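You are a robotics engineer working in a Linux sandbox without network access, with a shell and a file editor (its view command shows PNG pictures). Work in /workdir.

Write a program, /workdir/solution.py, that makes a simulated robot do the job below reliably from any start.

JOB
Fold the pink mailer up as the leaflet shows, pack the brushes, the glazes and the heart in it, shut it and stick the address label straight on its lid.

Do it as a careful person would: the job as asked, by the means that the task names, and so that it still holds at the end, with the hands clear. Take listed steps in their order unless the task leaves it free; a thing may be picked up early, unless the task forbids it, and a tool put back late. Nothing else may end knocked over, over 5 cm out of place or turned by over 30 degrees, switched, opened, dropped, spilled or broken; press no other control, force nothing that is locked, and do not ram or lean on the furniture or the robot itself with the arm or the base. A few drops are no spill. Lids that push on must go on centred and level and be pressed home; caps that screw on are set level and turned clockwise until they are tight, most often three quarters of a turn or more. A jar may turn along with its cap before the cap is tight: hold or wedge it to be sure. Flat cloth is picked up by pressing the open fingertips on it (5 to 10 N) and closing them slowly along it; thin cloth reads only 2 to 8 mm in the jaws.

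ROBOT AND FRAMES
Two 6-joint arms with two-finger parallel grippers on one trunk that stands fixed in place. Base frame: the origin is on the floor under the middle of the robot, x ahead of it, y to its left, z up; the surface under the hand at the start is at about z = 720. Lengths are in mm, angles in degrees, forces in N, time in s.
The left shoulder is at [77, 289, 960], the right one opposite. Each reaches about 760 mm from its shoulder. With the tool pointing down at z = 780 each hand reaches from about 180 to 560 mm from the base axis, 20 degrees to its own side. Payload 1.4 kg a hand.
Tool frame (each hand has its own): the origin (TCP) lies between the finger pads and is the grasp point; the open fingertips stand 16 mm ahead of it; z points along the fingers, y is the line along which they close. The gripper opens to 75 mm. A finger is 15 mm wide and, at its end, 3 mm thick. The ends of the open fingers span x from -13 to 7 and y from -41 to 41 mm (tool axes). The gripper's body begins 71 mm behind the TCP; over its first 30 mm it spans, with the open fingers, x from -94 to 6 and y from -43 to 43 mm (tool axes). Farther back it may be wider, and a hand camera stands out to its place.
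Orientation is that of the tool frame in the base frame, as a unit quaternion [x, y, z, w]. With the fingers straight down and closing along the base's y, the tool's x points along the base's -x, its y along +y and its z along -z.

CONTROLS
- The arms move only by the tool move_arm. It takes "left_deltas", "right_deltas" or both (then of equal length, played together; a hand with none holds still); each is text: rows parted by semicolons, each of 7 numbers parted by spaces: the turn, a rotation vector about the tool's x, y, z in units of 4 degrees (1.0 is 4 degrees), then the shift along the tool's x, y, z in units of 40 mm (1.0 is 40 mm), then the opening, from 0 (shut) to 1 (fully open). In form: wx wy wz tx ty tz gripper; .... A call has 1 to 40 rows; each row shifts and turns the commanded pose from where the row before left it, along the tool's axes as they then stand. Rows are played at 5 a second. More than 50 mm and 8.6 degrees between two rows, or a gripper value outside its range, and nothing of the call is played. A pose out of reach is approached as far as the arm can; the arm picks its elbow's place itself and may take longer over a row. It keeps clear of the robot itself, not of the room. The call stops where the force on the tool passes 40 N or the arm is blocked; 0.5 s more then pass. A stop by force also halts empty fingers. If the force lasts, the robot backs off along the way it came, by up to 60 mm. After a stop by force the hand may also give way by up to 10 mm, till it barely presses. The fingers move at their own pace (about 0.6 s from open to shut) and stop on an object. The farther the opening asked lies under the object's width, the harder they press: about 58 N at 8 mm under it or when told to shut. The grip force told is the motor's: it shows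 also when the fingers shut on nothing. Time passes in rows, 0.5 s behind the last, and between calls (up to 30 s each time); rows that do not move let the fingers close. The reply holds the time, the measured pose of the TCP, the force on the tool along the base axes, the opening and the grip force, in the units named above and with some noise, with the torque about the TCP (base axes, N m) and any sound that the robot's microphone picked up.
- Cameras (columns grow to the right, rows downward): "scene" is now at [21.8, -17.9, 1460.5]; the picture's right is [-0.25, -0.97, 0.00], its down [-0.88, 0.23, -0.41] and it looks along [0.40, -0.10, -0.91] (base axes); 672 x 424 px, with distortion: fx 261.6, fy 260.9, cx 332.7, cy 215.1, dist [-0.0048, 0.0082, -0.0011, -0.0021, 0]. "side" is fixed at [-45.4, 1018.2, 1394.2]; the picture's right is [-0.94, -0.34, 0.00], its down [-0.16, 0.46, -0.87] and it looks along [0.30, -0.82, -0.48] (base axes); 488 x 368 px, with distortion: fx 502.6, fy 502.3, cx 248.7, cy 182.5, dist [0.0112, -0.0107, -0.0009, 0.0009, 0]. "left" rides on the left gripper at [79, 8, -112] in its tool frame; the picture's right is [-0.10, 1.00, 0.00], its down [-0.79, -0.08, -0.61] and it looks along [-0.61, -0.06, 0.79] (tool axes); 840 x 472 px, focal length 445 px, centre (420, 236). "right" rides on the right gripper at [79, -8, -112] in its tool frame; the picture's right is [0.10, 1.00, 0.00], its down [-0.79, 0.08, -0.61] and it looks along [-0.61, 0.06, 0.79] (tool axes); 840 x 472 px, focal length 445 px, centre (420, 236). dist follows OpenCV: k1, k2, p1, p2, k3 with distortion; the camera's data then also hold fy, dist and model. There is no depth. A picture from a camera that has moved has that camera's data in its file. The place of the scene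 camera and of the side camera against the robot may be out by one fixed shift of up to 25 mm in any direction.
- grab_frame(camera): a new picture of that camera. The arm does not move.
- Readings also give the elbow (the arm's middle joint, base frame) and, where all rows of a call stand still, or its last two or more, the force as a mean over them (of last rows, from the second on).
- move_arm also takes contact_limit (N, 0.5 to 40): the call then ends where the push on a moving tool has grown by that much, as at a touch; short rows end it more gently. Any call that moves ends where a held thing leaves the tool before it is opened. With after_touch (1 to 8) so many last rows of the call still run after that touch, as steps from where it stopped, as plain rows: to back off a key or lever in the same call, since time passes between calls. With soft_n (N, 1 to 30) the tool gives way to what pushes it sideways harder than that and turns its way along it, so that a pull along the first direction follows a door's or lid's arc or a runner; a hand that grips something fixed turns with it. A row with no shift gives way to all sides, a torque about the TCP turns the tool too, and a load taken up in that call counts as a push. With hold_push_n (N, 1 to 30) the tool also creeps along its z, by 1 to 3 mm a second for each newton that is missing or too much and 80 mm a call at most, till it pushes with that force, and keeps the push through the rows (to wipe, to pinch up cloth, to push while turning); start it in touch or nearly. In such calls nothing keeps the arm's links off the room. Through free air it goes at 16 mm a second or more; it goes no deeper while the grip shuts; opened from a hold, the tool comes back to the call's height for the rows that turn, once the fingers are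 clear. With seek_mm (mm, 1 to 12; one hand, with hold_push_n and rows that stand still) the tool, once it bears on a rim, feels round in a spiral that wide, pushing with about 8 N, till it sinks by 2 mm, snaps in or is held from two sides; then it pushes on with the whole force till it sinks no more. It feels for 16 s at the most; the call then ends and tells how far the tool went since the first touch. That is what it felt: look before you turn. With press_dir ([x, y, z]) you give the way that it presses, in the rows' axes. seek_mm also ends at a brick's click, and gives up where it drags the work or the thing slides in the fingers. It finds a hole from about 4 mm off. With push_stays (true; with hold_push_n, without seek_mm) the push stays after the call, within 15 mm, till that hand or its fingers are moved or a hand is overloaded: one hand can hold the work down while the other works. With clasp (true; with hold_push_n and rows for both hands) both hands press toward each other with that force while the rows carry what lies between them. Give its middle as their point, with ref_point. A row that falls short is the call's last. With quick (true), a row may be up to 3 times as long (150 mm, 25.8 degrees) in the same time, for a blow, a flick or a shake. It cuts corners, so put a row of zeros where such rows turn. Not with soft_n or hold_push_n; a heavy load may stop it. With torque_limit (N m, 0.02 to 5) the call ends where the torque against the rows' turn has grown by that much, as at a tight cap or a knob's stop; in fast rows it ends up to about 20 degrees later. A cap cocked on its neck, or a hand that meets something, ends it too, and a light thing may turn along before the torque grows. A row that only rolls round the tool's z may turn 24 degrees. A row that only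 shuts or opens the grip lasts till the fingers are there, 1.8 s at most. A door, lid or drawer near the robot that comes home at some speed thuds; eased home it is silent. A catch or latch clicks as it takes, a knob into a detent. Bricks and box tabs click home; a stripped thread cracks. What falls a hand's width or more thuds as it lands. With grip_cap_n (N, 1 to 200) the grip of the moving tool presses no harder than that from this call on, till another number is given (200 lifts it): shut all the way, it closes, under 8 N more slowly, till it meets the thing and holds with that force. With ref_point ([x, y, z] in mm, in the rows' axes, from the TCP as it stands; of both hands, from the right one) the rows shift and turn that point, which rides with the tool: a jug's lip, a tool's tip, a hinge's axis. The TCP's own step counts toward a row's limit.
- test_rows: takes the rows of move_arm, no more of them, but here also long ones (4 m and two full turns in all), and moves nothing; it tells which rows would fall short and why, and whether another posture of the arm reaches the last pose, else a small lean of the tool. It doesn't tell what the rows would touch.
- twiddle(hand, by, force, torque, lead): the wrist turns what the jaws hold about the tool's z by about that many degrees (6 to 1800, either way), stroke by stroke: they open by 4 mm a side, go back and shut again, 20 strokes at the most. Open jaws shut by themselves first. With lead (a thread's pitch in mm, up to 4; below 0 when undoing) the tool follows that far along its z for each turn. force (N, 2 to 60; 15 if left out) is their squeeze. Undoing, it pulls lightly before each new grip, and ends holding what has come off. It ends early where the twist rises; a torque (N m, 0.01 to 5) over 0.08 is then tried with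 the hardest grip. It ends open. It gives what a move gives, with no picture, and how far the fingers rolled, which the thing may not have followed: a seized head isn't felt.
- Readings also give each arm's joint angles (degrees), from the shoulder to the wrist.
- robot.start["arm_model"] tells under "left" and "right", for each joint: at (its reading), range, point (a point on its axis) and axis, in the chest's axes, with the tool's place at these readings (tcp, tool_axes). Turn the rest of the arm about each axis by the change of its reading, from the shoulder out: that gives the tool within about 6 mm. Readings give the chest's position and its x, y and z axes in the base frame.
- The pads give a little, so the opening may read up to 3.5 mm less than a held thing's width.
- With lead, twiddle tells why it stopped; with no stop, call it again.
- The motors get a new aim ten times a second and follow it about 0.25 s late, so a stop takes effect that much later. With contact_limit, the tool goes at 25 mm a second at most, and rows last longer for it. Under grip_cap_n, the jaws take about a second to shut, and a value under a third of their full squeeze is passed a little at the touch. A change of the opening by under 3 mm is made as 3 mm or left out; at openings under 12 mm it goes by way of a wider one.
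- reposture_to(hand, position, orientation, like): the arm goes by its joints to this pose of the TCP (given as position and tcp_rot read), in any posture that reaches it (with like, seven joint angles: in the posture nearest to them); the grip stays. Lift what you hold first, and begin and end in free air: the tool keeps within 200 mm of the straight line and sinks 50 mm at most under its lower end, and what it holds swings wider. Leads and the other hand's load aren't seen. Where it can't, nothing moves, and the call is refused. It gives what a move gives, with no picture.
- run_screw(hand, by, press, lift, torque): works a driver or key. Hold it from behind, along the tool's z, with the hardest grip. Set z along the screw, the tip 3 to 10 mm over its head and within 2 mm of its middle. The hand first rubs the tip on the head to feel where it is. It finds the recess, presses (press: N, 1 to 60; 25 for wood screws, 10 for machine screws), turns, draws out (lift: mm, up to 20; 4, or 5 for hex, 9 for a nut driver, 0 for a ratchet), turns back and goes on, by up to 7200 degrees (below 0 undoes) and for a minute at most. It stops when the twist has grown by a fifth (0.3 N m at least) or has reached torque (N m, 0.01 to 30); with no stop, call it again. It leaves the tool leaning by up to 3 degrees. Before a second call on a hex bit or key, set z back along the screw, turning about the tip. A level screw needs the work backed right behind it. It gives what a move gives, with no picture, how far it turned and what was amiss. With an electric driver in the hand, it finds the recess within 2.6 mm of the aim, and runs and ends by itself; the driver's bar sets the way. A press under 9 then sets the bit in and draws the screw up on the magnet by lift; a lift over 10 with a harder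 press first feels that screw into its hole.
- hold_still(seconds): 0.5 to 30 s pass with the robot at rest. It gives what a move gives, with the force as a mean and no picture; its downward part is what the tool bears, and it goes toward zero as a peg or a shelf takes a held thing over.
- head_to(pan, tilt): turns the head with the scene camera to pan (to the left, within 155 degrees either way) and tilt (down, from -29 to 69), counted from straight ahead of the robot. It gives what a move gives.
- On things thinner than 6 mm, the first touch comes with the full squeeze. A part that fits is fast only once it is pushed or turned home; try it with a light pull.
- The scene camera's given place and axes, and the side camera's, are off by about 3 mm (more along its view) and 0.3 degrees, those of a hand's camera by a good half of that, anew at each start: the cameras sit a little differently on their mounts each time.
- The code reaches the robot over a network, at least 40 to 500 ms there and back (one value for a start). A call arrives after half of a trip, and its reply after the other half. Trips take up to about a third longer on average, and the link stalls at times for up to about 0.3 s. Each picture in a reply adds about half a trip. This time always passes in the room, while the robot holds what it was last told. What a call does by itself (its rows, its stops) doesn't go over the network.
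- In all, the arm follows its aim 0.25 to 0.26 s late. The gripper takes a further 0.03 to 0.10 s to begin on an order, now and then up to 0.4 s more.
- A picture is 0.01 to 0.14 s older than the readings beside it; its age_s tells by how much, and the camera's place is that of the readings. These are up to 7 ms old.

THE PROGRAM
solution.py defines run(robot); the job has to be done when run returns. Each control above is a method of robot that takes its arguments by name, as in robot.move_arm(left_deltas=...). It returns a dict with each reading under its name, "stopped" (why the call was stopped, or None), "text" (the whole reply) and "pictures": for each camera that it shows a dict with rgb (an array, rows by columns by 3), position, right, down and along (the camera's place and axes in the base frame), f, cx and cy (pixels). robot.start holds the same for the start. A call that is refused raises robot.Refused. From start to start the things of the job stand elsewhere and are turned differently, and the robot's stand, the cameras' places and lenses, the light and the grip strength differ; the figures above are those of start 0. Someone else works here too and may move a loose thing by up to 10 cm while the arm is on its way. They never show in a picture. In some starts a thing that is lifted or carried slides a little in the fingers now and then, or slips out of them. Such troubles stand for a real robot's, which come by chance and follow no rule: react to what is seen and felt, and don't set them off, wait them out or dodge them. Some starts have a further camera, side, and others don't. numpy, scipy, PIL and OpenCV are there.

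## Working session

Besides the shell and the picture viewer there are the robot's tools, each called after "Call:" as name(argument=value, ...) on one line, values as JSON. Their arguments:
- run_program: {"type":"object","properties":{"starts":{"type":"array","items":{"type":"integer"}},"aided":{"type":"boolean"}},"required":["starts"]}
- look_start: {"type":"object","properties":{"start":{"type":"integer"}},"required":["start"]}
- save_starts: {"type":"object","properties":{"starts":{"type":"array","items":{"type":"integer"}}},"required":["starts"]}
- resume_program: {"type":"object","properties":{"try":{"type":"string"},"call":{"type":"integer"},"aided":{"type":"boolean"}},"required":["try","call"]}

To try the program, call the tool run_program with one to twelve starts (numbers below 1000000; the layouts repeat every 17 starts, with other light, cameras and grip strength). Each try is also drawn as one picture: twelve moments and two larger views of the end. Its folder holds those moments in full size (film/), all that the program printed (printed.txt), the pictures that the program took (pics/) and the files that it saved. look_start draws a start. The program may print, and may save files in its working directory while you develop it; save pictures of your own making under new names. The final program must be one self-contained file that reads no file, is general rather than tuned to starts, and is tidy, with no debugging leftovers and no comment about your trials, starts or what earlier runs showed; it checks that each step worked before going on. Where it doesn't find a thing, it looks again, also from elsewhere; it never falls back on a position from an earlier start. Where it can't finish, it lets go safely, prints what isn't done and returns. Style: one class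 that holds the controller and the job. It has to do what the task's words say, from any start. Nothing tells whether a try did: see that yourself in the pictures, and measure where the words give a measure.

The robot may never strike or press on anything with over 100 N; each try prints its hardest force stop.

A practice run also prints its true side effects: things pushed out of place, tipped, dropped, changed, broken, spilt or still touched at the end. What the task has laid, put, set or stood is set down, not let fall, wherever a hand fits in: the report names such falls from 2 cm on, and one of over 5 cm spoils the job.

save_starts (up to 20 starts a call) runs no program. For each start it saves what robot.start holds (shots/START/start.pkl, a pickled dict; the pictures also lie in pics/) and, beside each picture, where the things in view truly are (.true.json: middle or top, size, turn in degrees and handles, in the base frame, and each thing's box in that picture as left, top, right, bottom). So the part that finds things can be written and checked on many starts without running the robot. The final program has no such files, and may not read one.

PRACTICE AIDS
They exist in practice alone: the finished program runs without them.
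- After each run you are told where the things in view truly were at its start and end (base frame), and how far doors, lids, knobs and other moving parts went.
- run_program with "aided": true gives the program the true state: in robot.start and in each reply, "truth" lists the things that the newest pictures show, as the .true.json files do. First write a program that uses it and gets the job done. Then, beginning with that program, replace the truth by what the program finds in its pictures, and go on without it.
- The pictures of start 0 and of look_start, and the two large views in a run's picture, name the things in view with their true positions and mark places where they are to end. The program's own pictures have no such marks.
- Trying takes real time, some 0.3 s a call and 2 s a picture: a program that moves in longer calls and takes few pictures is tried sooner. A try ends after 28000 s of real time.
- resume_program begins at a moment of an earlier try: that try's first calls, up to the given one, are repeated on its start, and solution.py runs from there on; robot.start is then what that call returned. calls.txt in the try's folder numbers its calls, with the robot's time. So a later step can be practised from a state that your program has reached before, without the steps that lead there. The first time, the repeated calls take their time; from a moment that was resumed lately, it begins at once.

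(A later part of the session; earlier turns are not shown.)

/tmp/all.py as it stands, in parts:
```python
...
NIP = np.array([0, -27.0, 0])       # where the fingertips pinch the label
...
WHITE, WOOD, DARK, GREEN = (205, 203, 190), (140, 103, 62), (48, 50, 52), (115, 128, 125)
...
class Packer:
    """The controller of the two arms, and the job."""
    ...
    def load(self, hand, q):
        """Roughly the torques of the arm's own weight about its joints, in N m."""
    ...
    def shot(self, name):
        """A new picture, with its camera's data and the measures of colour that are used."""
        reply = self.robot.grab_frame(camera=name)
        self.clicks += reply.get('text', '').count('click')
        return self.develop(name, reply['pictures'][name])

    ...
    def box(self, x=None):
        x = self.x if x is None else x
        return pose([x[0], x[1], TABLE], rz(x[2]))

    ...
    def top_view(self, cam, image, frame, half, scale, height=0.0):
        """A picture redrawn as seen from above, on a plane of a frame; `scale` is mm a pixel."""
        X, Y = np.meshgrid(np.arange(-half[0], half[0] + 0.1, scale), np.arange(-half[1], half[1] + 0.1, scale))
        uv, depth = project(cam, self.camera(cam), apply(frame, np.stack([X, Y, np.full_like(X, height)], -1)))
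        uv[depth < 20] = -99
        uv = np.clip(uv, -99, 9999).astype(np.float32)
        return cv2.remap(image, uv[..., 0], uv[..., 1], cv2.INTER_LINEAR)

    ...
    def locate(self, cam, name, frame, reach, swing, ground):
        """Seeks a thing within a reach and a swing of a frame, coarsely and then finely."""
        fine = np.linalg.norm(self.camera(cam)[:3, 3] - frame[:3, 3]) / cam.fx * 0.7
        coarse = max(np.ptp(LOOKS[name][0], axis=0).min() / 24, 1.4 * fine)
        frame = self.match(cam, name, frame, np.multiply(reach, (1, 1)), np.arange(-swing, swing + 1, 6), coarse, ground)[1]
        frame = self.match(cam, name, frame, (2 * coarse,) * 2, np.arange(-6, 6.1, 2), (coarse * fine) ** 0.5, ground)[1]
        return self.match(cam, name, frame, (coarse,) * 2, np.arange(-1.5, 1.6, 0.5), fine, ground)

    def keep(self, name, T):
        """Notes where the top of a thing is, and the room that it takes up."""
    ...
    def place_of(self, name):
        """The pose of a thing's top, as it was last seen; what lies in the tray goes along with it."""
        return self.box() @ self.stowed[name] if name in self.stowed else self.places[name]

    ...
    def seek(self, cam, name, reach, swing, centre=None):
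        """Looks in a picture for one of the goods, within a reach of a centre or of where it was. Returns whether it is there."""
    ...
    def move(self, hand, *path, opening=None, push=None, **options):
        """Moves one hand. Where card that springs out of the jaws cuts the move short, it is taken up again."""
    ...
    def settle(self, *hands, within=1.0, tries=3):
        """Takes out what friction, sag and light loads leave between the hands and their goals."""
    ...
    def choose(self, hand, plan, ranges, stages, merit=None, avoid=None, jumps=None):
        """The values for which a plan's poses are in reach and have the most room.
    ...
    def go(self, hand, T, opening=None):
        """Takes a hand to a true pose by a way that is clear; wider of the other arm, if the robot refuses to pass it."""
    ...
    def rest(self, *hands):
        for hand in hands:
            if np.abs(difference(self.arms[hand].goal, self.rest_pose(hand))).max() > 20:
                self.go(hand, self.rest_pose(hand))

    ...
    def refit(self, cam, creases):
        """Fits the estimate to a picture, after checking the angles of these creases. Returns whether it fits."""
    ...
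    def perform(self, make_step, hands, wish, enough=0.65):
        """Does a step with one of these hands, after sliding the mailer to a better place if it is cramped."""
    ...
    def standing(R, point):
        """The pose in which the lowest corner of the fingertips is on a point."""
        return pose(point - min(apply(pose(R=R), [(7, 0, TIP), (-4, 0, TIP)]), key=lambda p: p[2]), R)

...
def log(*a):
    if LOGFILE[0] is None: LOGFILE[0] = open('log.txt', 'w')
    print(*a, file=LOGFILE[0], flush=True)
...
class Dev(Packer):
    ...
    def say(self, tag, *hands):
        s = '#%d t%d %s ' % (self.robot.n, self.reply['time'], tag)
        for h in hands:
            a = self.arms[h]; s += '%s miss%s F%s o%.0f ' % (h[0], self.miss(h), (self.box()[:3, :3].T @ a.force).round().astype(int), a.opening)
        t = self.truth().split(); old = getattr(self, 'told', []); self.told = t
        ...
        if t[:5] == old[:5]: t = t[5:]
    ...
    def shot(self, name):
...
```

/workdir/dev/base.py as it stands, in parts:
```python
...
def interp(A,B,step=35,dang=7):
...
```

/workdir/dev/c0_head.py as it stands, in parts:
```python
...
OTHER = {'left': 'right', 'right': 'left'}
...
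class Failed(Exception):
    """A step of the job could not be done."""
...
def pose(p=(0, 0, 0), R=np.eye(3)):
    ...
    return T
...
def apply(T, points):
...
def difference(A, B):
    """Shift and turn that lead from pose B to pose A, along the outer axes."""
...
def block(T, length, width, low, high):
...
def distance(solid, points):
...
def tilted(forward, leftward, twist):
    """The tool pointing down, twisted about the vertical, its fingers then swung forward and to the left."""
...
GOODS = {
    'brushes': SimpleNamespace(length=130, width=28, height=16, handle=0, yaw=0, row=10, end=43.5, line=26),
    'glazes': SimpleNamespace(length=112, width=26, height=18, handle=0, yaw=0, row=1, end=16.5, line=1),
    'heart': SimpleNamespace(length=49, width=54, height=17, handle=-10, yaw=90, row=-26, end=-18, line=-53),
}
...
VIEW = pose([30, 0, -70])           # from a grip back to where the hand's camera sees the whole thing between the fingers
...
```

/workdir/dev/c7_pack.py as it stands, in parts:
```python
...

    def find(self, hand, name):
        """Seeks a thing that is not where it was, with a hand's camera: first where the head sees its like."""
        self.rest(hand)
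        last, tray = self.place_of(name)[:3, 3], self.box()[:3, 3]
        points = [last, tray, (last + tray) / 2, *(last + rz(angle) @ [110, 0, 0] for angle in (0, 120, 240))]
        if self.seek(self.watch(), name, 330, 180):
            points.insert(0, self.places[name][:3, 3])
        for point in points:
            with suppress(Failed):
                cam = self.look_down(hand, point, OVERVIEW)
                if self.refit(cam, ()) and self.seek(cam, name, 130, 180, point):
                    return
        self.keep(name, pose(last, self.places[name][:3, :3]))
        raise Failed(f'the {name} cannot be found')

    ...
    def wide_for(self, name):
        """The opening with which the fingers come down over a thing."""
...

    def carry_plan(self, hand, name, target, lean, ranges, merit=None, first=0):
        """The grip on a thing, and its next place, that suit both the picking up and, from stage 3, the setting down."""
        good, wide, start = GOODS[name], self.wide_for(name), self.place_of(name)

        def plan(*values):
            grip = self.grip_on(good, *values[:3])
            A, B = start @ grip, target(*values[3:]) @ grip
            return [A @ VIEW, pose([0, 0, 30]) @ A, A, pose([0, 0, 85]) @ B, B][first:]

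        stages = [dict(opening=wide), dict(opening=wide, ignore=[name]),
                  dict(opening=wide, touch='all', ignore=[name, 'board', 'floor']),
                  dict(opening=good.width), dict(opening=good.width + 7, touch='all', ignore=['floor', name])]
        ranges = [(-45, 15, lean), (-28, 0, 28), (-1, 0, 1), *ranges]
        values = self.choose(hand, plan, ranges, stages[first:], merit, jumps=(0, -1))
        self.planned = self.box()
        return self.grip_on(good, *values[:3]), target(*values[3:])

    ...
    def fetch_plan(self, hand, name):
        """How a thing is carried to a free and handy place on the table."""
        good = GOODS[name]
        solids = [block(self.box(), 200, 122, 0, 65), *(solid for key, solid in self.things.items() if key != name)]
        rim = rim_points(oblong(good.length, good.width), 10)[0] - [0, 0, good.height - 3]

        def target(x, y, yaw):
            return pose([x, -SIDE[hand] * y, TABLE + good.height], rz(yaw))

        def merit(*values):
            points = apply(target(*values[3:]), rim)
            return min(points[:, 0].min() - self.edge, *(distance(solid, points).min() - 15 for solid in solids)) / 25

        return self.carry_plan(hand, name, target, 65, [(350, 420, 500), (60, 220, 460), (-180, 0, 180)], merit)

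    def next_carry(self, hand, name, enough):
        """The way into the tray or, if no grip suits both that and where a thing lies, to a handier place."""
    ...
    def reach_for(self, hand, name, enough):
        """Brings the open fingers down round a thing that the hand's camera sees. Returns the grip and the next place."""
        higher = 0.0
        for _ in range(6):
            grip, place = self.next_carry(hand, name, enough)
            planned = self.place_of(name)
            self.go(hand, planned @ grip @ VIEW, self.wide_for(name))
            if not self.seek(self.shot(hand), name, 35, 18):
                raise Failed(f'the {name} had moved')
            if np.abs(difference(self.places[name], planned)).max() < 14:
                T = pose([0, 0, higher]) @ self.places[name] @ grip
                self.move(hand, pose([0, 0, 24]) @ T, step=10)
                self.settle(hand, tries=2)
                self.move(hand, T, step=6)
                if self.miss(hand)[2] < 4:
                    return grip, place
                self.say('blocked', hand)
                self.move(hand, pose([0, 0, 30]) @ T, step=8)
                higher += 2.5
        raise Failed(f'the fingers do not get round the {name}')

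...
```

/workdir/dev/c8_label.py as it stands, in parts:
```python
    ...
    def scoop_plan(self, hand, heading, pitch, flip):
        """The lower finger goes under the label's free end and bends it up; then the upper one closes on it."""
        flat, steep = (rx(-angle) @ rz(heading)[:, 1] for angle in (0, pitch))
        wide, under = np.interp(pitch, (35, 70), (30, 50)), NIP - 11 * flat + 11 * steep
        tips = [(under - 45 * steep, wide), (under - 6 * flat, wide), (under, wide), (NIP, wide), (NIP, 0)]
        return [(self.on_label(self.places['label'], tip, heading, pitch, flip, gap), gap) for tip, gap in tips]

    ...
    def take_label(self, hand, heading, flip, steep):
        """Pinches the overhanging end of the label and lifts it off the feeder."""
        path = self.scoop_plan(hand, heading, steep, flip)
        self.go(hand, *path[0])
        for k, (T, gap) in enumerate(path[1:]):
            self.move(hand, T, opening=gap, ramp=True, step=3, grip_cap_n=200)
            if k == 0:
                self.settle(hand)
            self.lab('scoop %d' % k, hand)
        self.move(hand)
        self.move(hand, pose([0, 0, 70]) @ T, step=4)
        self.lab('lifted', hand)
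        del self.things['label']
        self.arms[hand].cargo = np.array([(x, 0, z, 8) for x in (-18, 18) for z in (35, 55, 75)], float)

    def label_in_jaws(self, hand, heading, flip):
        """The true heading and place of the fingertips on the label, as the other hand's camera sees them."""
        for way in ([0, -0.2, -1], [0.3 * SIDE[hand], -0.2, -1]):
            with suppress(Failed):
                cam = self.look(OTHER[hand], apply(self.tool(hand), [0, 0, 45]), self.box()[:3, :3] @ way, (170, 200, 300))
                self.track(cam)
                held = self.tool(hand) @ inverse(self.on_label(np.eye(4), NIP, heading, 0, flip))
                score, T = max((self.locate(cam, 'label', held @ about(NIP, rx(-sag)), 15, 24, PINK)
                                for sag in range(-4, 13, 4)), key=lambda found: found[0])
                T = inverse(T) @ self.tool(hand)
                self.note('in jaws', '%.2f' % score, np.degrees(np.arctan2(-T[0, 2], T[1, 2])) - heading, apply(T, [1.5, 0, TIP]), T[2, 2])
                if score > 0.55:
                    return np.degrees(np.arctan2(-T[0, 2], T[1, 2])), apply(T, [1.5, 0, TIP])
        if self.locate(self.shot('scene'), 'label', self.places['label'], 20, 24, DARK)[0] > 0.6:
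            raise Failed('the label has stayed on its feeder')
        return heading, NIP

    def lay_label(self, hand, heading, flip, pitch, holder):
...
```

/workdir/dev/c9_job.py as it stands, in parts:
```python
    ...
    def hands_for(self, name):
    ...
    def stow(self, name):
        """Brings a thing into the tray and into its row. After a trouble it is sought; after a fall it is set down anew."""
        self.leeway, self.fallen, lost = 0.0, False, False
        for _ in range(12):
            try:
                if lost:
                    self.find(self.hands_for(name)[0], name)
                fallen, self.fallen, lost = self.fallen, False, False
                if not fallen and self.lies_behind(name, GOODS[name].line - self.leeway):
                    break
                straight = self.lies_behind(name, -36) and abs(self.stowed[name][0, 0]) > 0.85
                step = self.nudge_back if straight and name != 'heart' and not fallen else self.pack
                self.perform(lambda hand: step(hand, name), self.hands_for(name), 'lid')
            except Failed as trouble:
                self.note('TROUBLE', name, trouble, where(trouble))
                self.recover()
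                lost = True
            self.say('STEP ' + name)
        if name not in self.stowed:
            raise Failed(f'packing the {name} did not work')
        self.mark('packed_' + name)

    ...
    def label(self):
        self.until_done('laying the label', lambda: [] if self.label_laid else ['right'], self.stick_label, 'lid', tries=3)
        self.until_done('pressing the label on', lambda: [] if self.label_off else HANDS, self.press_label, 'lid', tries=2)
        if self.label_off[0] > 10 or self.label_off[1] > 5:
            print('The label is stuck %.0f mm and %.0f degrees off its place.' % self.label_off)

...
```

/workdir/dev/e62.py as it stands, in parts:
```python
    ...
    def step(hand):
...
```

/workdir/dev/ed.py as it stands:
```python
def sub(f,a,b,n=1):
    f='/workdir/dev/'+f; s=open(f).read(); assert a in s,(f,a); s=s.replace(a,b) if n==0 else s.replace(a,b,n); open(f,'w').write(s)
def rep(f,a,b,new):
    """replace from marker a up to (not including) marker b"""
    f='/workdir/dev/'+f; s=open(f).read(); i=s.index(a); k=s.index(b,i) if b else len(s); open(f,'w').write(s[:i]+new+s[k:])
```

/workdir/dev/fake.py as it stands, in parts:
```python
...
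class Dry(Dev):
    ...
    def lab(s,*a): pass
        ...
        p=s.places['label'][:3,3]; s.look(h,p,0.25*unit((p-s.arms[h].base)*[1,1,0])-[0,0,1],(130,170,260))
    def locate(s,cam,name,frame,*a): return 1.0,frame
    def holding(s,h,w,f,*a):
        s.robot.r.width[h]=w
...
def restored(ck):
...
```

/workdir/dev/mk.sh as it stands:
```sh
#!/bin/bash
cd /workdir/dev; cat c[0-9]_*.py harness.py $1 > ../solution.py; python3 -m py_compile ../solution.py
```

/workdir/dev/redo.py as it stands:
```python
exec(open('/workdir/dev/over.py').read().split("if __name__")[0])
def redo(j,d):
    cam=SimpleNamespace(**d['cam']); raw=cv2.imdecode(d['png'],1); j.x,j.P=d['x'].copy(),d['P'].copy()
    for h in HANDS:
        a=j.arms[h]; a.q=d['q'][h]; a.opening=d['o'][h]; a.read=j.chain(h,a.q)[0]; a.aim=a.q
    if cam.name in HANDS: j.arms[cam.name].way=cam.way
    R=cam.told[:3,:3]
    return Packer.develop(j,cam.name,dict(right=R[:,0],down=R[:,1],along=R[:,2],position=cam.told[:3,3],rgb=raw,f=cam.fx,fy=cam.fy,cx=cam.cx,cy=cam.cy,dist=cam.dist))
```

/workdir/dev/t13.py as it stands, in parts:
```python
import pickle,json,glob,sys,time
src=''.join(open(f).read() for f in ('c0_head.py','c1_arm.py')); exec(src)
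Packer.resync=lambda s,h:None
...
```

```bash
cd /workdir/dev; cat > /tmp/ed3.py <<'E'
from ed import *
sub('c7_pack.py',"ranges = [(-45, 15, lean), (-28, 0, 28), (-1, 0, 1), *ranges]","ranges = [(-45, 15, lean), (-good.roll, 0, good.roll), (-1, 0, 1), *ranges]")
sub('c0_head.py',"height=16, handle=0, yaw=0,","height=16, handle=0, roll=14, yaw=0,")
sub('c0_head.py',"height=18, handle=0, yaw=0,","height=18, handle=0, roll=14, yaw=0,")
sub('c0_head.py',"height=17, handle=-10, yaw=90,","height=17, handle=-10, roll=10, yaw=90,")
sub('c7_pack.py',"""        solids = [block(self.box(), 200, 122, 0, 65), *(solid for key, solid in self.things.items() if key != name)]
        rim =""","""        solids = self.all_but(name)
        rim =""")
sub('c7_pack.py',"""    def carry_plan(self""","""    def all_but(self, name):
        return [block(self.box(), 200, 122, 0, 65), *(solid for key, solid in self.things.items() if key != name)]

    def finger_room(self, name, T):
        \"\"\"How far the open fingers stay from other things when they come down round a thing at this pose.\"\"\"
        good, half = GOODS[name], self.wide_for(name) / 2 + 2
        spots = apply(T, [(good.handle + x, y, 9 - good.height) for x in (-10, 10) for y in (-half, half)])
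        return min(distance(solid, spots).min() for solid in self.all_but(name))

    def draw_out(self, hand, name):
        \"\"\"Draws a thing away from what it lies against, with the fingertips pressed on its top.\"\"\"
        start = self.places[name]
        ends = [start @ pose(way) for way in ((0, 28, 0), (0, -28, 0), (28, 0, 0), (-28, 0, 0))]
        end = max(ends, key=lambda T: self.finger_room(name, T))

        def plan(twist, forward, leftward):
            first, last = (self.standing(tilted(forward, leftward, twist), apply(T, [14, 0, 0])) for T in (start, end))
            return [pose([0, 0, 30]) @ first, first, last]

        ranges = [(-180, 0, 180), (-30, 10, 50), (-40, 0, 40)]
        above, first, last = plan(*self.choose(hand, plan, ranges, [dict(opening=0, ignore=[name])] * 3))
        self.go(hand, above, 0)
        self.move(hand, pose([0, 0, 6]) @ first, step=8)
        self.settle(hand, tries=2)
        self.move(hand, first, push=[0, 0, -5], step=3)
        self.say('on top', hand)
        self.move(hand, last, step=3)
        self.say('drawn', hand)
        self.move(hand, pose([0, 0, 30]) @ last, push=[0, 0, 0], step=6)
        self.keep(name, end)

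    def carry_plan(self""")
sub('c7_pack.py',"""        for _ in range(6):
            grip, place = self.next_carry(hand, name, enough)
            planned = self.place_of(name)
            self.go(hand, planned @ grip @ VIEW, self.wide_for(name))
            if not self.seek(self.shot(hand), name, 35, 18):
                raise Failed(f'the {name} had moved')
            if np.abs(difference(self.places[name], planned)).max() < 14:
""","""        for _ in range(6):
            if self.crowded(name):
                self.draw_out(hand, name)
            grip, place = self.next_carry(hand, name, enough)
            planned = self.place_of(name)
            self.go(hand, planned @ grip @ VIEW, self.wide_for(name))
            cam = self.shot(hand)
            if not self.seek(cam, name, 35, 18):
                raise Failed(f'the {name} had moved')
            for other in GOODS:
                if other != name and other in self.things and distance(self.things[other], planned[:3, 3]) < 90:
                    self.seek(cam, other, 48, 18)
            if np.abs(difference(self.places[name], planned)).max() < 14 and not self.crowded(name):
""")
sub('c7_pack.py',"""    def draw_out(self""","""    def crowded(self, name):
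        return name not in self.stowed and self.finger_room(name, self.places[name]) < 4

    def draw_out(self""")
sub('c9_job.py',"""                self.perform(lambda hand: step(hand, name), self.hands_for(name), 'lid')
""","""                self.rest(OTHER[self.hands_for(name)[0]])
                self.perform(lambda hand: step(hand, name), self.hands_for(name), 'lid')
""")
E
PYTHONPATH=. python3 /tmp/ed3.py; cd ..; n=$(grep -n "MARK bending_the_lid" runs/087_start77/log.txt | head -1 | cut -d: -f1); tail -n +$n runs/087_start77/log.txt | grep -v "watched" | sed -e 's/F[89][0-9] B.*| off/ off/; s/bru \[.*hea[^;]*;*//' | cut -c1-170 | head -40
```

```text
MARK bending_the_lid_by_80_degrees call 641 time 1647 cpu 176
  label plan [-9.3 -0.1 32.1 40.3] [ 18.9  41.7 -13. ]
  rehearsed lid right [397.7 -83.1 -92.7] 1.05 False
  label 0.81 [ 0.4 -0.6 -0.5]
  label plan [-8.4 -0.  32.1 41.4] [ 20.3  45.  -14.4]
#650 scoop 0 label [476.0, -467.0, 791.0] yaw -83.0 tilt 1 [786.0, 796.0] tip [ 446.4 -470.7  804.3] o29.7 
#652 scoop 1 label [477.0, -467.0, 790.0] yaw -83.0 tilt 1 [783.0, 796.0] tip [ 453.  -469.9  804.2] o29.7 
#654 scoop 2 label [475.0, -467.0, 792.0] yaw -83.0 tilt 0 [788.0, 796.0] tip [ 454.3 -469.2  808.9] o29.7 
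#656 scoop 3 label [476.0, -467.0, 791.0] yaw -83.0 tilt 1 [786.0, 796.0] tip [ 442.  -468.   791.8] o0.0 
#659 lifted label [475.0, -467.0, 795.0] yaw -83.0 tilt 1 [794.0, 796.0] tip [ 446.  -469.8  866. ] o0.0 
  track right 153 0.88 moved [ 0.9 -0.9  0. ]
  track left 194 0.97 moved [-0.1  1.2  0.2]
  in jaws 0.21 7.000000000000004 [-20.8 -33.5  -0. ] -1.8714740662317846e-16
#669 near label [475.0, -467.0, 795.0] yaw -83.0 tilt 1 [794.0, 796.0] tip [ 394.6 -105.   837.6] o0.0 
#671 down label [475.0, -467.0, 795.0] yaw -83.0 tilt 1 [794.0, 796.0] tip [ 378.2 -103.7  794.7] o0.0 
#678 t1728 holds l miss[-0.3 -1.3 -2.1] F[ 1  4 11] o0 | 
#682 off label [475.0, -467.0, 795.0] yaw -83.0 tilt 1 [794.0, 796.0] tip [342.8 -97.2 831.3] o13.9 
#686 t1749 STEP laying the label | box[406, -82, 721] y-93 t0  off [-7.5 -0.8  0.5] lfe-4 lbe-5 
MARK laying_the_label call 686 time 1749 cpu 186
  rehearsed lid left [398.5 -82.8 -92.5] 2.27 False
  track left 149 0.83 moved [ 0.7  1.8 -0.1]
  label on lid 0.23 [-39.7  14.8   7.5]
  TROUBLE pressing the label on the label is not to be seen on the lid until_done:2460 perform:1331 press_label:2433 label_on_lid:2419
  track scene 490 0.99 moved [-0.8  1.2  0.8]
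#694 t1769 STEP pressing the label on | box[406, -82, 721] y-93 t0  off [-7.7  2.2  1.2] lfe-4 lbe-5 
  rehearsed lid left [398.3 -79.8 -91.8] 2.31 False
  track left 149 0.82 moved [ 1.  -0.5 -0.7]
  label on lid 0.23 [-39.7  14.5   6.5]
  TROUBLE pressing the label on the label is not to be seen on the lid until_done:2460 perform:1331 press_label:2433 label_on_lid:2419
  track scene 490 1.00 moved [-0.9  0.6  0.7]
#702 t1789 STEP pressing the label on | box[406, -82, 721] y-93 t0  off [-7.7  2.3  1.2] lfe-4 lbe-5 
FAILED pressing the label on did not work run:2689 experiment:2705 label:2559 until_done:2466
box[406, -82, 721] y-93 t0 F89 B91 L91 T88 lfe89 lbe89 rfe90 rbe90 lo89 lt90 li88 ro89 rt89 ri89 lw91 rw92
```

```bash
cd /workdir; cat > /tmp/l1.py <<'E'
exec(open('/workdir/dev/redo.py').read())
ims=[]
for run in sorted(glob.glob('/workdir/runs/08[37]_start*')):
    L=open(run+'/log.txt').read(); m=re.search(r'#(\d+) lifted label',L)
    if not m: continue
    D=pickle.load(open(run+'/data.pkl','rb')); j=restored(run+'/ck_bending_the_lid_by_80_degrees.pkl')
    d=[d for d in D if d['tag']==int(m[1])][0]; cam=redo(j,d); P=d['places']['label']
    s,T=Packer.locate(j,cam,'label',P,8,6,DARK); seen=j.top_view(cam,1-cam.hidden,P,(26,39),2.0).mean()
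    pl=re.findall(r'label plan (\[.*?\])',L)[-1]
    print(run[-11:],'%.2f seen %.2f'%(s,seen),pl, re.search(r'scoop 0 .*tilt \d+ (\[.*?\])',L)[1], re.search(r'scoop 1 .*tilt \d+ (\[.*?\])',L)[1], re.search(r'scoop 2 .*tilt \d+ (\[.*?\])',L)[1])
    if run[-2:] in ('77','74','78') and '087' in run: ims.append(cv2.resize(cam.raw,(560,315)))
cv2.imwrite('/tmp/m.png',cv2.cvtColor(np.hstack(ims),cv2.COLOR_RGB2BGR))
E
python3 /tmp/l1.py
```

```text
083_start45 -0.01 seen 0.99 [-6.8 -0.  54.3 41. ] [795.0, 796.0] [795.0, 796.0] [795.0, 807.0]
083_start57 0.12 seen 1.00 [ 0.1 -0.  42.9 40.1] [795.0, 796.0] [795.0, 796.0] [795.0, 803.0]
083_start61 0.11 seen 1.00 [25.   0.  31.5 44.1] [795.0, 796.0] [795.0, 796.0] [795.0, 799.0]
083_start64 0.12 seen 1.00 [23.6  0.  34.2 42.9] [795.0, 796.0] [795.0, 796.0] [795.0, 796.0]
083_start65 0.13 seen 1.00 [-4.  -0.  37.6 41.6] [795.0, 796.0] [790.0, 796.0] [795.0, 806.0]
083_start67 0.11 seen 1.00 [-2.1 -0.  39.8 41. ] [795.0, 796.0] [795.0, 796.0] [795.0, 803.0]
083_start69 0.14 seen 1.00 [-0.8 -0.  35.5 42.9] [795.0, 796.0] [795.0, 798.0] [795.0, 802.0]
083_start71 0.02 seen 0.95 [-9.6 -0.2 74.3 39.9] [795.0, 796.0] [795.0, 796.0] [795.0, 809.0]
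083_start72 0.12 seen 0.91 [-13.6  -0.   70.2  41.1] [795.0, 796.0] [795.0, 796.0] [795.0, 806.0]
083_start73 0.11 seen 1.00 [-0.5 -0.  34.  42.7] [795.0, 796.0] [795.0, 797.0] [795.0, 802.0]
087_start66 0.17 seen 1.00 [25.   0.1 36.6 41.7] [795.0, 796.0] [795.0, 796.0] [795.0, 796.0]
087_start67 0.00 seen 1.00 [-3.2 -0.  40.1 40.8] [795.0, 796.0] [795.0, 796.0] [795.0, 798.0]
087_start68 0.04 seen 1.00 [ 2.4 -0.  46.2 40.9] [795.0, 796.0] [795.0, 796.0] [795.0, 803.0]
087_start72 0.10 seen 0.91 [-12.2  -0.1  70.7  40.6] [795.0, 796.0] [795.0, 796.0] [795.0, 808.0]
087_start73 0.11 seen 1.00 [-0.8 -0.  34.5 43. ] [795.0, 796.0] [795.0, 799.0] [795.0, 803.0]
087_start74 0.08 seen 1.00 [ 0.7 -0.  42.9 39.6] [795.0, 796.0] [795.0, 796.0] [795.0, 803.0]
087_start75 0.12 seen 1.00 [ 0.8 -0.  46.  40.6] [795.0, 796.0] [794.0, 796.0] [795.0, 801.0]
087_start76 0.15 seen 1.00 [ 0.8 -0.  35.4 42.1] [795.0, 796.0] [795.0, 796.0] [795.0, 803.0]
087_start77 0.90 seen 1.00 [-8.4 -0.  32.1 41.4] [786.0, 796.0] [783.0, 796.0] [788.0, 796.0]
087_start78 0.16 seen 1.00 [21.7  0.1 38.7 42.7] [795.0, 796.0] [795.0, 796.0] [795.0, 800.0]
```

View /tmp/m.png

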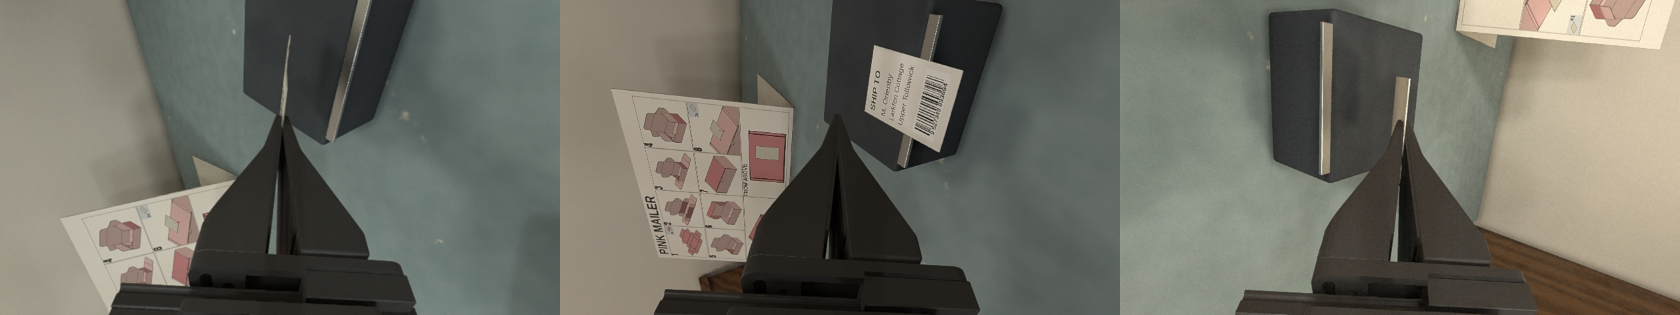

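```bash
cd /workdir/dev; cat > /tmp/ed4.py <<'E'
from ed import *
sub('c8_label.py',"""        tips = [(under - 45 * steep, wide), (under - 6 * flat, wide), (under, wide), (NIP, wide), (NIP, 0)]
""","""        under[2] = min(under[2], -9)
        behind = under - np.interp(pitch, (35, 70), (14, 8)) * flat
        tips = [(behind - 38 * steep, wide), (behind, wide), (under, wide), (NIP, wide), (NIP, 0)]
""")
sub('c8_label.py',"""        self.lab('lifted', hand)
""","""        self.lab('lifted', hand)
        if self.locate(self.shot(hand), 'label', self.places['label'], 12, 12, DARK)[0] > 0.55:
            raise Failed('the label has stayed on its feeder')
""")
sub('c8_label.py',"""        if self.locate(self.shot('scene'), 'label', self.places['label'], 20, 24, DARK)[0] > 0.6:
            raise Failed('the label has stayed on its feeder')
        return heading, NIP
""","""        return heading, NIP
""")
sub('c9_job.py',"""self.stick_label, 'lid', tries=3)""","""self.stick_label, 'lid', tries=5)""")
sub('fake.py',"""    def locate(s,cam,name,frame,*a): return 1.0,frame
""","""    def locate(s,cam,name,frame,*a): return 1.0*(a[:2]!=(12,12)),frame
""")
E
PYTHONPATH=. python3 /tmp/ed4.py; cd ..; grep -n "def withdraw" -A36 dev/c5_fold.py; for s in 67 72 73 75; do grep -h TROUBLE runs/087_start$s/log.txt | cut -c1-150; done; cat dev/res.sh dev/eres.py; bash dev/dryall.sh 4 5
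```

```text
546:    def withdraw(self, hand):
547-        """Takes a hand off whatever it holds or presses, and away. What it carries is put back first."""
548-        arm = self.arms[hand]
549-        if arm.retreat:
550-            self.move(hand, *arm.retreat, push=[0, 0, 0], step=6, firm=False)
551-            self.expect({'back': 40}, 5)
552-        if len(arm.cargo) and arm.opening > 15:
553-            with suppress(Failed):
554-                self.go(hand, arm.source)
555-            depth = apply(arm.goal, [0, 0, TIP])[2] - TABLE
556-            self.move(hand, pose([0, 0, -depth]) @ arm.goal, step=5, firm=False, contact_limit=8)
557-        self.move(hand, opening=min(75, arm.opening + 22), push=[0, 0, 0], firm=False, grip_cap_n=200)
558-        arm.bearing, arm.cargo, arm.retreat = FINGERTIP, NO_CARGO, []
559-        self.carrier = None if self.carrier == hand else self.carrier
560-        ways = [pose([0, 0, up]) @ arm.goal @ pose([0, 0, -back])
561-                for back, up in ((0, 0), (55, 0), (45, 30), (20, 55), (0, 70), (90, 0), (70, 50), (30, 90), (0, 120))]
562-        q, margin = self.true_joints(hand, np.array(ways))
563-        room = np.minimum(self.clearance(hand, q, arm.grip * 75), margin / 3)
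564-        self.move(hand, ways[np.minimum(room, 1.5).argmax()], step=10, firm=False)
565-        self.rest(hand)
566-
567-    def slide_down(self, hand):
568-        """Works the fingers down over a rolled wall, till the body of the hand lies on its ridge.
569-
570-        While the tabs drag on the floor the wall is a wedge. It is not forced, but squeezed narrower where the fingers stop.
571-        """
572-        arm = self.arms[hand]
573-        if arm.opening > 12.5:      # the tabs have met the floor too early: the working finger drags the inner wall up
574-            shear = about(apply(arm.goal, [1.5, 0, TIP]), turn(-20 * self.crease(hand + ' outer')[:3, 0]))
575-            self.move(hand, shear @ arm.goal, push=[0, 0, 0], swing=3, firm=False)
576-            self.say('sheared', hand)
577-        height = 24
578-        for _ in range(5):
579-            self.move(hand, opening=max(arm.opening + 8, 18), push=[0, 0, 0], firm=False)
580-            self.move(hand, self.astride(hand, 26, height, 46), push=[0, 0, -4], step=4, swing=2, firm=False)
581-            self.say('mid', hand)
582-            if height > 10 and self.miss(hand)[2] < 3:
  TROUBLE bending the inner by 9 degrees the left arm cannot reach [450.  -1. 754.] pry:1437 tip_up:1414 rock:1399 move:960 play:949
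  TROUBLE heart the left arm was stopped on its way stow:2534 perform:1331 pack:2248 approach:1340 go:1148
  TROUBLE heart the left arm was stopped on its way stow:2534 perform:1331 pack:2248 approach:1340 go:1148
  TROUBLE heart there is no room for the left hand reach_for:2175 next_carry:2169 fetch_plan:2160 carry_plan:2132 choose:1089
  TROUBLE heart the left arm was stopped on its way stow:2534 perform:1331 pack:2248 approach:1340 go:1148
  TROUBLE laying the label an arm was stopped: stopped in row 7 (right hand): the force on the tool passed its limit at 40 N (the readings are from af
#!/bin/bash
# res.sh <ck file> [most troubles] [python body]
cd /workdir; body=${3:-"j.fold(); j.fill(); j.shut(); j.label()"}
cat > dev/eres.py <<F
CK='$(realpath $1)'
def experiment(j):
    j.troubles=0; MOST[0]=${2:-3}
    $body
    j.snap('scene'); j.say('DONE'); print('done',j.label_off)
F
bash dev/mk.sh eres.py; python3 -c "
import pickle; from types import SimpleNamespace
print('call',pickle.load(open('$1','rb'))[0])"
CK='/workdir/runs/083_start65/ck_wall1.pkl'
def experiment(j):
    j.troubles=0; MOST[0]=2
    j.fold_walls()
    j.snap('scene'); j.say('DONE'); print('done',j.label_off)
== 4 STEP pressing the label on t1049 cpu 170 [409.6 -30.7 -89. ] DONE 
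== 5 STEP pressing the label on t1051 cpu 164 [412.4 -30.8 -87.8] DONE 
```

```bash
cd /workdir; for s in 66 68 75 77 78; do echo == $s; grep -h -B2 -A1 "passed its limit" runs/087_start$s/log.txt | sed -e 's/F[89][0-9] B.*| off/ off/; s/bru \[.*hea[^;]*;*//' | cut -c1-210; done; grep -h "TROUBLE laying" runs/087_start75/log.txt | cut -c150-400
```

```text
== 66
#386 t1012 mid r miss[-4.5 -2.9 -3.5] F[ 0 -1  4] o20 | rt82 ri84
#387 t1014 deep r miss[-4.4 -1.3  3.8] F[ 1 -4 11] o20 | rt79 ri89
  !388 ['stopped in row 1 (left hand): the force on the tool passed its limit at 40 N (the readings are from after the stop); the commanded pose is now the measured one']
#388 t1015 narrowed r miss[0. 0. 0.] F[ 0  1 -1] o9 | box[420, 79, 722] y-71 t0 B86 ro90 rt69 ri110
== 68
#411 t1134 mid r miss[ -3.1 -10.5 -12.2] F[1 0 4] o18 | rfe89 rbe89 ro89 rt68 ri102
#412 t1135 deep r miss[ -2.  -11.2   1.7] F[  2 -12  20] o18 | rt75 ri95
  !413 ['stopped in row 1 (left hand): the force on the tool passed its limit at 40 N (the readings are from after the stop); the commanded pose is now the measured one']
#413 t1136 narrowed r miss[0. 0. 0.] F[0 0 1] o8 | box[423, -50, 722] y-77 t0 rt73 ri106
== 75
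#696 scoop 1 label [422.0, -347.0, 795.0] yaw -89.0 tilt 0 [794.0, 796.0] tip [ 396.8 -348.8  799.7] o37.0 
#698 scoop 2 label [423.0, -347.0, 798.0] yaw -89.0 tilt 0 [795.0, 801.0] tip [ 397.4 -348.5  806.2] o37.0 
  !699 ['stopped in row 7 (right hand): the force on the tool passed its limit at 40 N (the readings are from after the stop); the commanded pose is now the measured one']
  TROUBLE laying the label an arm was stopped: stopped in row 7 (right hand): the force on the tool passed its limit at 40 N (the readings are from after the stop); the commanded pose is now the measured one mo
  track scene 472 1.00 moved [ 1.9 -2.7  0.6]
== 77
#126 t333 heave r miss[-2.6 -7.2 -1.6] F[-2 -3 16] o68 | box[444, -46, 721] y-110 t0 F24
#128 t337 rolled r miss[-2.2  0.  -2.5] F[ 0 -1 15] o67 | F25
  !129 ['stopped in row 11 (right hand): the force on the tool passed its limit at 40 N (the readings are from after the stop); the commanded pose is now the measured one']
  TROUBLE bending the front by 38 degrees an arm was stopped: stopped in row 11 (right hand): the force on the tool passed its limit at 40 N (the readings are from after the stop); the commanded pose is now the
  track scene 436 1.00 moved [ 7.8 -1.4  0.3]
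--
#148 t394 rolled r miss[-3.   1.7 -3.5] F[-1  0 14] o55 | box[452, -48, 721] y-110 t0 F46
#149 t397 rolled r miss[-3.7  3.3 -5.4] F[-1 -3 14] o51 | F69
  !151 ['stopped in row 1 (right hand): the force on the tool passed its limit at 40 N (the readings are from after the stop); the commanded pose is now the measured one']
#152 t403 back r miss[-0.5  7.1 -7.3] F[-1  0  4] o75 | box[456, -51, 722] y-109 t0 F34
== 78
#373 t1047 mid r miss[-4.5 -4.3 -4.3] F[ 0 -2  4] o21 | ro89 rt82 ri85
#374 t1049 deep r miss[-3.4 -2.9  6.3] F[  3 -11  22] o21 | rt80 ri87
  !375 ['stopped in row 1 (right hand): the force on the tool passed its limit at 40 N (the readings are from after the stop); the commanded pose is now the measured one']
#375 t1051 narrowed r miss[0. 0. 0.] F[1 0 1] o9 | box[392, -35, 722] y-89 t0 ro90 rt73 ri107
fter the stop); the commanded pose is now the measured one move:960 play:953 drive:907 <genexpr>:907 send:937
```

```bash
cd /workdir/dev; PYTHONPATH=. python3 - <<'E'
from ed import *
sub('c8_label.py',"self.move(hand, T, opening=gap, ramp=True, step=3, grip_cap_n=200)","self.move(hand, T, opening=gap, ramp=True, step=3, grip_cap_n=200, firm=gap > 0)")
E
cd ..; bash dev/res.sh runs/087_start65/ck_bending_the_flap_by_68_degrees.pkl 4 "j.robot.n=596; [j.resync(h) for h in HANDS]; j.watch(); j.find('left','brushes'); j.fill(); j.shut(); j.label()"; grep -n "^59[4-7]\b" runs/087_start65/calls.txt | cut -c1-120
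```

```text
call 483
594:594 1464.4 s move_arm
595:595 1465.2 s move_arm
596:596 1465.3 s grab_frame
597:597 1465.6 s grab_frame
```

Call:
resume_program(try="087_start65", call=596, aided=true)

```text
start 65: the program ran to its end; ended at 1544 s after 41 calls; force stops 0; side effects: none; picture: runs/088_start65/film.png
truly, at the start (base frame, mm): pink mailer middle [369.0, -155.0, 721.0], turned -112.0 degrees; brushes middle [449.0, 214.0, 738.0], turned -159.0 degrees; pink mailer inside top [372.0, -157.0, 723.0], turned -112.0 degrees; glazes middle [420.0, 283.0, 739.0], turned -154.0 degrees; heart middle [373.0, 345.0, 738.0], turned -163.0 degrees; address label middle [439.0, -459.0, 795.0], turned -124.0 degrees; pink mailer front wall middle [285.0, -122.0, 721.0], turned to 0.0 degrees (shut 90.0, open 0.0); pink mailer right outer wall middle [321.0, -276.0, 721.0], turned to -0.0 degrees (shut 90.0, open 0.0); pink mailer back wall middle [453.0, -189.0, 721.0], turned to -0.0 degrees (shut 90.0, open 0.0); pink mailer right front ear middle [241.0, -235.0, 721.0], turned to -0.0 degrees (shut 90.0, open 0.0); goods board middle [420.0, 283.0, 725.0], turned -157.0 degrees; pink mailer right back ear middle [407.0, -301.0, 721.0], turned to 0.0 degrees (shut 90.0, open 0.0); pink mailer right wall top middle [308.0, -308.0, 721.0], turned to -0.0 degrees (shut 90.0, open 0.0); pink mailer left outer wall middle [417.0, -34.0, 721.0], turned to -0.0 degrees (shut 90.0, open 0.0); pink mailer right inner wall middle [295.0, -340.0, 721.0], turned to 0.0 degrees (shut 90.0, open 0.0); pink mailer left inner wall middle [442.0, 30.0, 721.0], turned to 0.0 degrees (shut 90.0, open 0.0)
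truly, at the end (base frame, mm): pink mailer middle [392.0, -72.0, 721.0], turned -96.0 degrees; brushes middle [411.0, 293.0, 738.0], turned -152.0 degrees; pink mailer inside top [396.0, -72.0, 723.0], turned -96.0 degrees; glazes middle [403.0, 320.0, 739.0], turned -152.0 degrees; heart middle [370.0, 349.0, 738.0], turned -159.0 degrees; address label middle [439.0, -459.0, 795.0], turned -124.0 degrees; goods board middle [420.0, 283.0, 725.0], turned -157.0 degrees; label feeder middle [476.0, -485.0, 757.0], turned -124.0 degrees; pink mailer left wall top middle [401.0, 23.0, 784.0], turned to 90.8 degrees (shut 90.0, open 0.0); pink mailer left front ear middle [368.0, 26.0, 752.0], turned to 89.5 degrees (shut 90.0, open 0.0); pink mailer left outer wall middle [401.0, 26.0, 753.0], turned to 89.6 degrees (shut 90.0, open 0.0); pink mailer left lid wing middle [473.0, 6.0, 846.0], turned to 92.8 degrees (shut 90.0, open 0.0); pink mailer left inner wall middle [401.0, 19.0, 753.0], turned to 88.5 degrees (shut 90.0, open 0.0); pink mailer left back ear middle [434.0, 19.0, 752.0], turned to 89.5 degrees (shut 90.0, open 0.0); pink mailer right lid wing middle [456.0, -165.0, 846.0], turned to 93.1 degrees (shut 90.0, open 0.0); pink mailer right wall top middle [382.0, -167.0, 784.0], turned to 91.1 degrees (shut 90.0, open 0.0)
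truly, parts that move: pink mailer front wall turns from 90 (shut) to 0 (open) degrees: 0 at the start, 0 to 137.6 on the way, 89.5 at the end; pink mailer right outer wall turns from 90 (shut) to 0 (open) degrees: -0 at the start, -0 to 90.4 on the way, 89.6 at the end; pink mailer back wall turns from 90 (shut) to 0 (open) degrees: -0 at the start, -0 to 91.2 on the way, 89.3 at the end; pink mailer right front ear turns from 90 (shut) to 0 (open) degrees: -0 at the start, -4.2 to 160.2 on the way, 89.6 at the end; pink mailer right back ear turns from 90 (shut) to 0 (open) degrees: 0 at the start, 0 to 172 on the way, 89.6 at the end; pink mailer right wall top turns from 90 (shut) to 0 (open) degrees: -0 at the start, -0.3 to 91.3 on the way, 91.1 at the end; pink mailer left outer wall turns from 90 (shut) to 0 (open) degrees: -0 at the start, -0.1 to 91.9 on the way, 89.6 at the end; pink mailer right inner wall turns from 90 (shut) to 0 (open) degrees: 0 at the start, 0 to 107.9 on the way, 88.2 at the end
too many troubles
```

```bash
cd /workdir; grep -v "track\|watched" runs/088_start65/log.txt | sed -e 's/F[89][0-9] B.*| off/ off/' | cut -c1-170 | head -24
```

```text
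  seek scene brushes 0.85 [ -39.1   77.7 -172.5]
  seek left brushes 0.85 [  1.4   2.4 179.5]
  rehearsed lid left [389.  -71.7 -96. ] 1.06 False
  TROUBLE brushes there is no room for the left hand pack:2283 pick:2235 reach_for:2210 draw_out:2142 choose:1089
#606 t1482 STEP brushes | box[392, -72, 721] y-96 t0  off [-2.4 -1.7  0.3] lfe-4 lbe-5 rbe-4 
  seek scene brushes 0.87 [  -2.6   -1.4 -180. ]
  seek left brushes 0.84 [   1.5    1.3 -180. ]
  rehearsed lid left [388.1 -71.6 -95.7] 1.16 False
  TROUBLE brushes there is no room for the left hand pack:2283 pick:2235 reach_for:2210 draw_out:2142 choose:1089
#615 t1499 STEP brushes | box[392, -72, 721] y-96 t0  off [-2.4 -1.7  0.3] lfe-5 lbe-6 rbe-4 
  seek scene brushes 0.87 [  -1.    -3.3 -180. ]
  seek left brushes 0.85 [   2.3    2.8 -180. ]
  rehearsed lid left [390.  -72.4 -95.8] 1.10 False
  TROUBLE brushes there is no room for the left hand pack:2283 pick:2235 reach_for:2210 draw_out:2142 choose:1089
#624 t1516 STEP brushes | box[392, -72, 721] y-96 t0  off [-2.  -1.7  0.3] lfe-5 lbe-6 rbe-5 
  seek scene brushes 0.88 [  -2.6   -1.4 -180. ]
  seek left brushes 0.84 [  1.9   0.5 179.5]
  rehearsed lid left [388.9 -73.1 -95.5] 1.08 False
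  TROUBLE brushes there is no room for the left hand pack:2283 pick:2235 reach_for:2210 draw_out:2142 choose:1089
#633 t1533 STEP brushes | box[392, -72, 721] y-96 t0  off [-2.2 -1.8  0.3] lfe-5 lbe-6 rbe-5 
  seek scene brushes 0.88 [  -2.2   -1.1 -180. ]
  seek left brushes 0.84 [   2.3    1.8 -179.5]
  rehearsed lid left [389.3 -72.6 -95.6] 1.03 False
  TROUBLE brushes there is no room for the left hand pack:2283 pick:2235 reach_for:2210 draw_out:2142 choose:1089
```

```bash
cd /workdir/dev; cat > /tmp/ed5.py <<'E'
from ed import *
sub('c7_pack.py',"""            for other in GOODS:
                if other != name and other in self.things and distance(self.things[other], planned[:3, 3]) < 90:
                    self.seek(cam, other, 48, 18)
""","""            self.seek_neighbours(cam, name, 45, 18)
""")
sub('c7_pack.py',"""                if self.refit(cam, ()) and self.seek(cam, name, 130, 180, point):
                    return
""","""                if self.refit(cam, ()) and self.seek(cam, name, 130, 180, point):
                    return self.seek_neighbours(cam, name, 95, 48)
""")
sub('c7_pack.py',"""    def find(self""","""    def seek_neighbours(self, cam, name, reach, swing):
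        for other in GOODS:
            if other != name and other in self.things and distance(self.things[other], self.places[name][:3, 3]) < 90:
                self.seek(cam, other, reach, swing)

    def find(self""")
sub('c7_pack.py',"[dict(opening=0, ignore=[name])] * 3))","[dict(opening=0, ignore=GOODS)] * 3))")
E
PYTHONPATH=. python3 /tmp/ed5.py; cd ..; bash dev/mk.sh eres.py
```

```text
(no output)
```

Call:
resume_program(try="087_start65", call=596, aided=true)

```text
start 65: the program ran to its end; ended at 1964 s after 272 calls; force stops 0; side effects: none; picture: runs/089_start65/film.png
truly, at the start (base frame, mm): pink mailer middle [369.0, -155.0, 721.0], turned -112.0 degrees; brushes middle [449.0, 214.0, 738.0], turned -159.0 degrees; pink mailer inside top [372.0, -157.0, 723.0], turned -112.0 degrees; glazes middle [420.0, 283.0, 739.0], turned -154.0 degrees; heart middle [373.0, 345.0, 738.0], turned -163.0 degrees; address label middle [439.0, -459.0, 795.0], turned -124.0 degrees; pink mailer front wall middle [285.0, -122.0, 721.0], turned to 0.0 degrees (shut 90.0, open 0.0); pink mailer right outer wall middle [321.0, -276.0, 721.0], turned to -0.0 degrees (shut 90.0, open 0.0); pink mailer back wall middle [453.0, -189.0, 721.0], turned to -0.0 degrees (shut 90.0, open 0.0); pink mailer right front ear middle [241.0, -235.0, 721.0], turned to -0.0 degrees (shut 90.0, open 0.0); goods board middle [420.0, 283.0, 725.0], turned -157.0 degrees; pink mailer right back ear middle [407.0, -301.0, 721.0], turned to 0.0 degrees (shut 90.0, open 0.0); pink mailer right wall top middle [308.0, -308.0, 721.0], turned to -0.0 degrees (shut 90.0, open 0.0); pink mailer left outer wall middle [417.0, -34.0, 721.0], turned to -0.0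 degrees (shut 90.0, open 0.0); pink mailer right inner wall middle [295.0, -340.0, 721.0], turned to 0.0 degrees (shut 90.0, open 0.0); pink mailer left inner wall middle [442.0, 30.0, 721.0], turned to 0.0 degrees (shut 90.0, open 0.0)
truly, at the end (base frame, mm): pink mailer middle [390.0, -71.0, 721.0], turned -95.0 degrees; brushes middle [433.0, -73.0, 731.0], turned 85.0 degrees; pink mailer inside top [394.0, -72.0, 723.0], turned -95.0 degrees; glazes middle [406.0, -72.0, 732.0], turned 85.0 degrees; heart middle [368.0, -71.0, 731.0], turned -94.0 degrees; address label middle [391.0, -96.0, 784.0], turned -96.0 degrees; label feeder middle [476.0, -485.0, 757.0], turned -125.0 degrees; goods board middle [420.0, 283.0, 725.0], turned -157.0 degrees; pink mailer right wall top middle [381.0, -166.0, 784.0], turned to 91.2 degrees (shut 90.0, open 0.0); pink mailer right outer wall middle [381.0, -170.0, 753.0], turned to 89.6 degrees (shut 90.0, open 0.0); pink mailer right front ear middle [348.0, -163.0, 752.0], turned to 89.8 degrees (shut 90.0, open 0.0); pink mailer right inner wall middle [382.0, -162.0, 753.0], turned to 88.2 degrees (shut 90.0, open 0.0); pink mailer right lid wing middle [383.0, -157.0, 759.0], turned to 93.1 degrees (shut 90.0, open 0.0)
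truly, parts that move: pink mailer front wall turns from 90 (shut) to 0 (open) degrees: 0 at the start, 0 to 89.5 on the way, 89.2 at the end; pink mailer right outer wall turns from 90 (shut) to 0 (open) degrees: -0 at the start, -0 to 90.4 on the way, 89.6 at the end; pink mailer back wall turns from 90 (shut) to 0 (open) degrees: -0 at the start, -0 to 91.2 on the way, 91.2 at the end; pink mailer right front ear turns from 90 (shut) to 0 (open) degrees: -0 at the start, -0 to 90.1 on the way, 89.8 at the end; pink mailer right back ear turns from 90 (shut) to 0 (open) degrees: 0 at the start, 0 to 90 on the way, 90 at the end; pink mailer right wall top turns from 90 (shut) to 0 (open) degrees: -0 at the start, -0 to 91.2 on the way, 91.2 at the end; pink mailer left outer wall turns from 90 (shut) to 0 (open) degrees: -0 at the start, -0 to 89.6 on the way, 89.6 at the end; pink mailer right inner wall turns from 90 (shut) to 0 (open) degrees: 0 at the start, 0 to 88.2 on the way, 88.2 at the end
done (np.float64(1.100013438185984), np.float64(1.4999999999999993))
```

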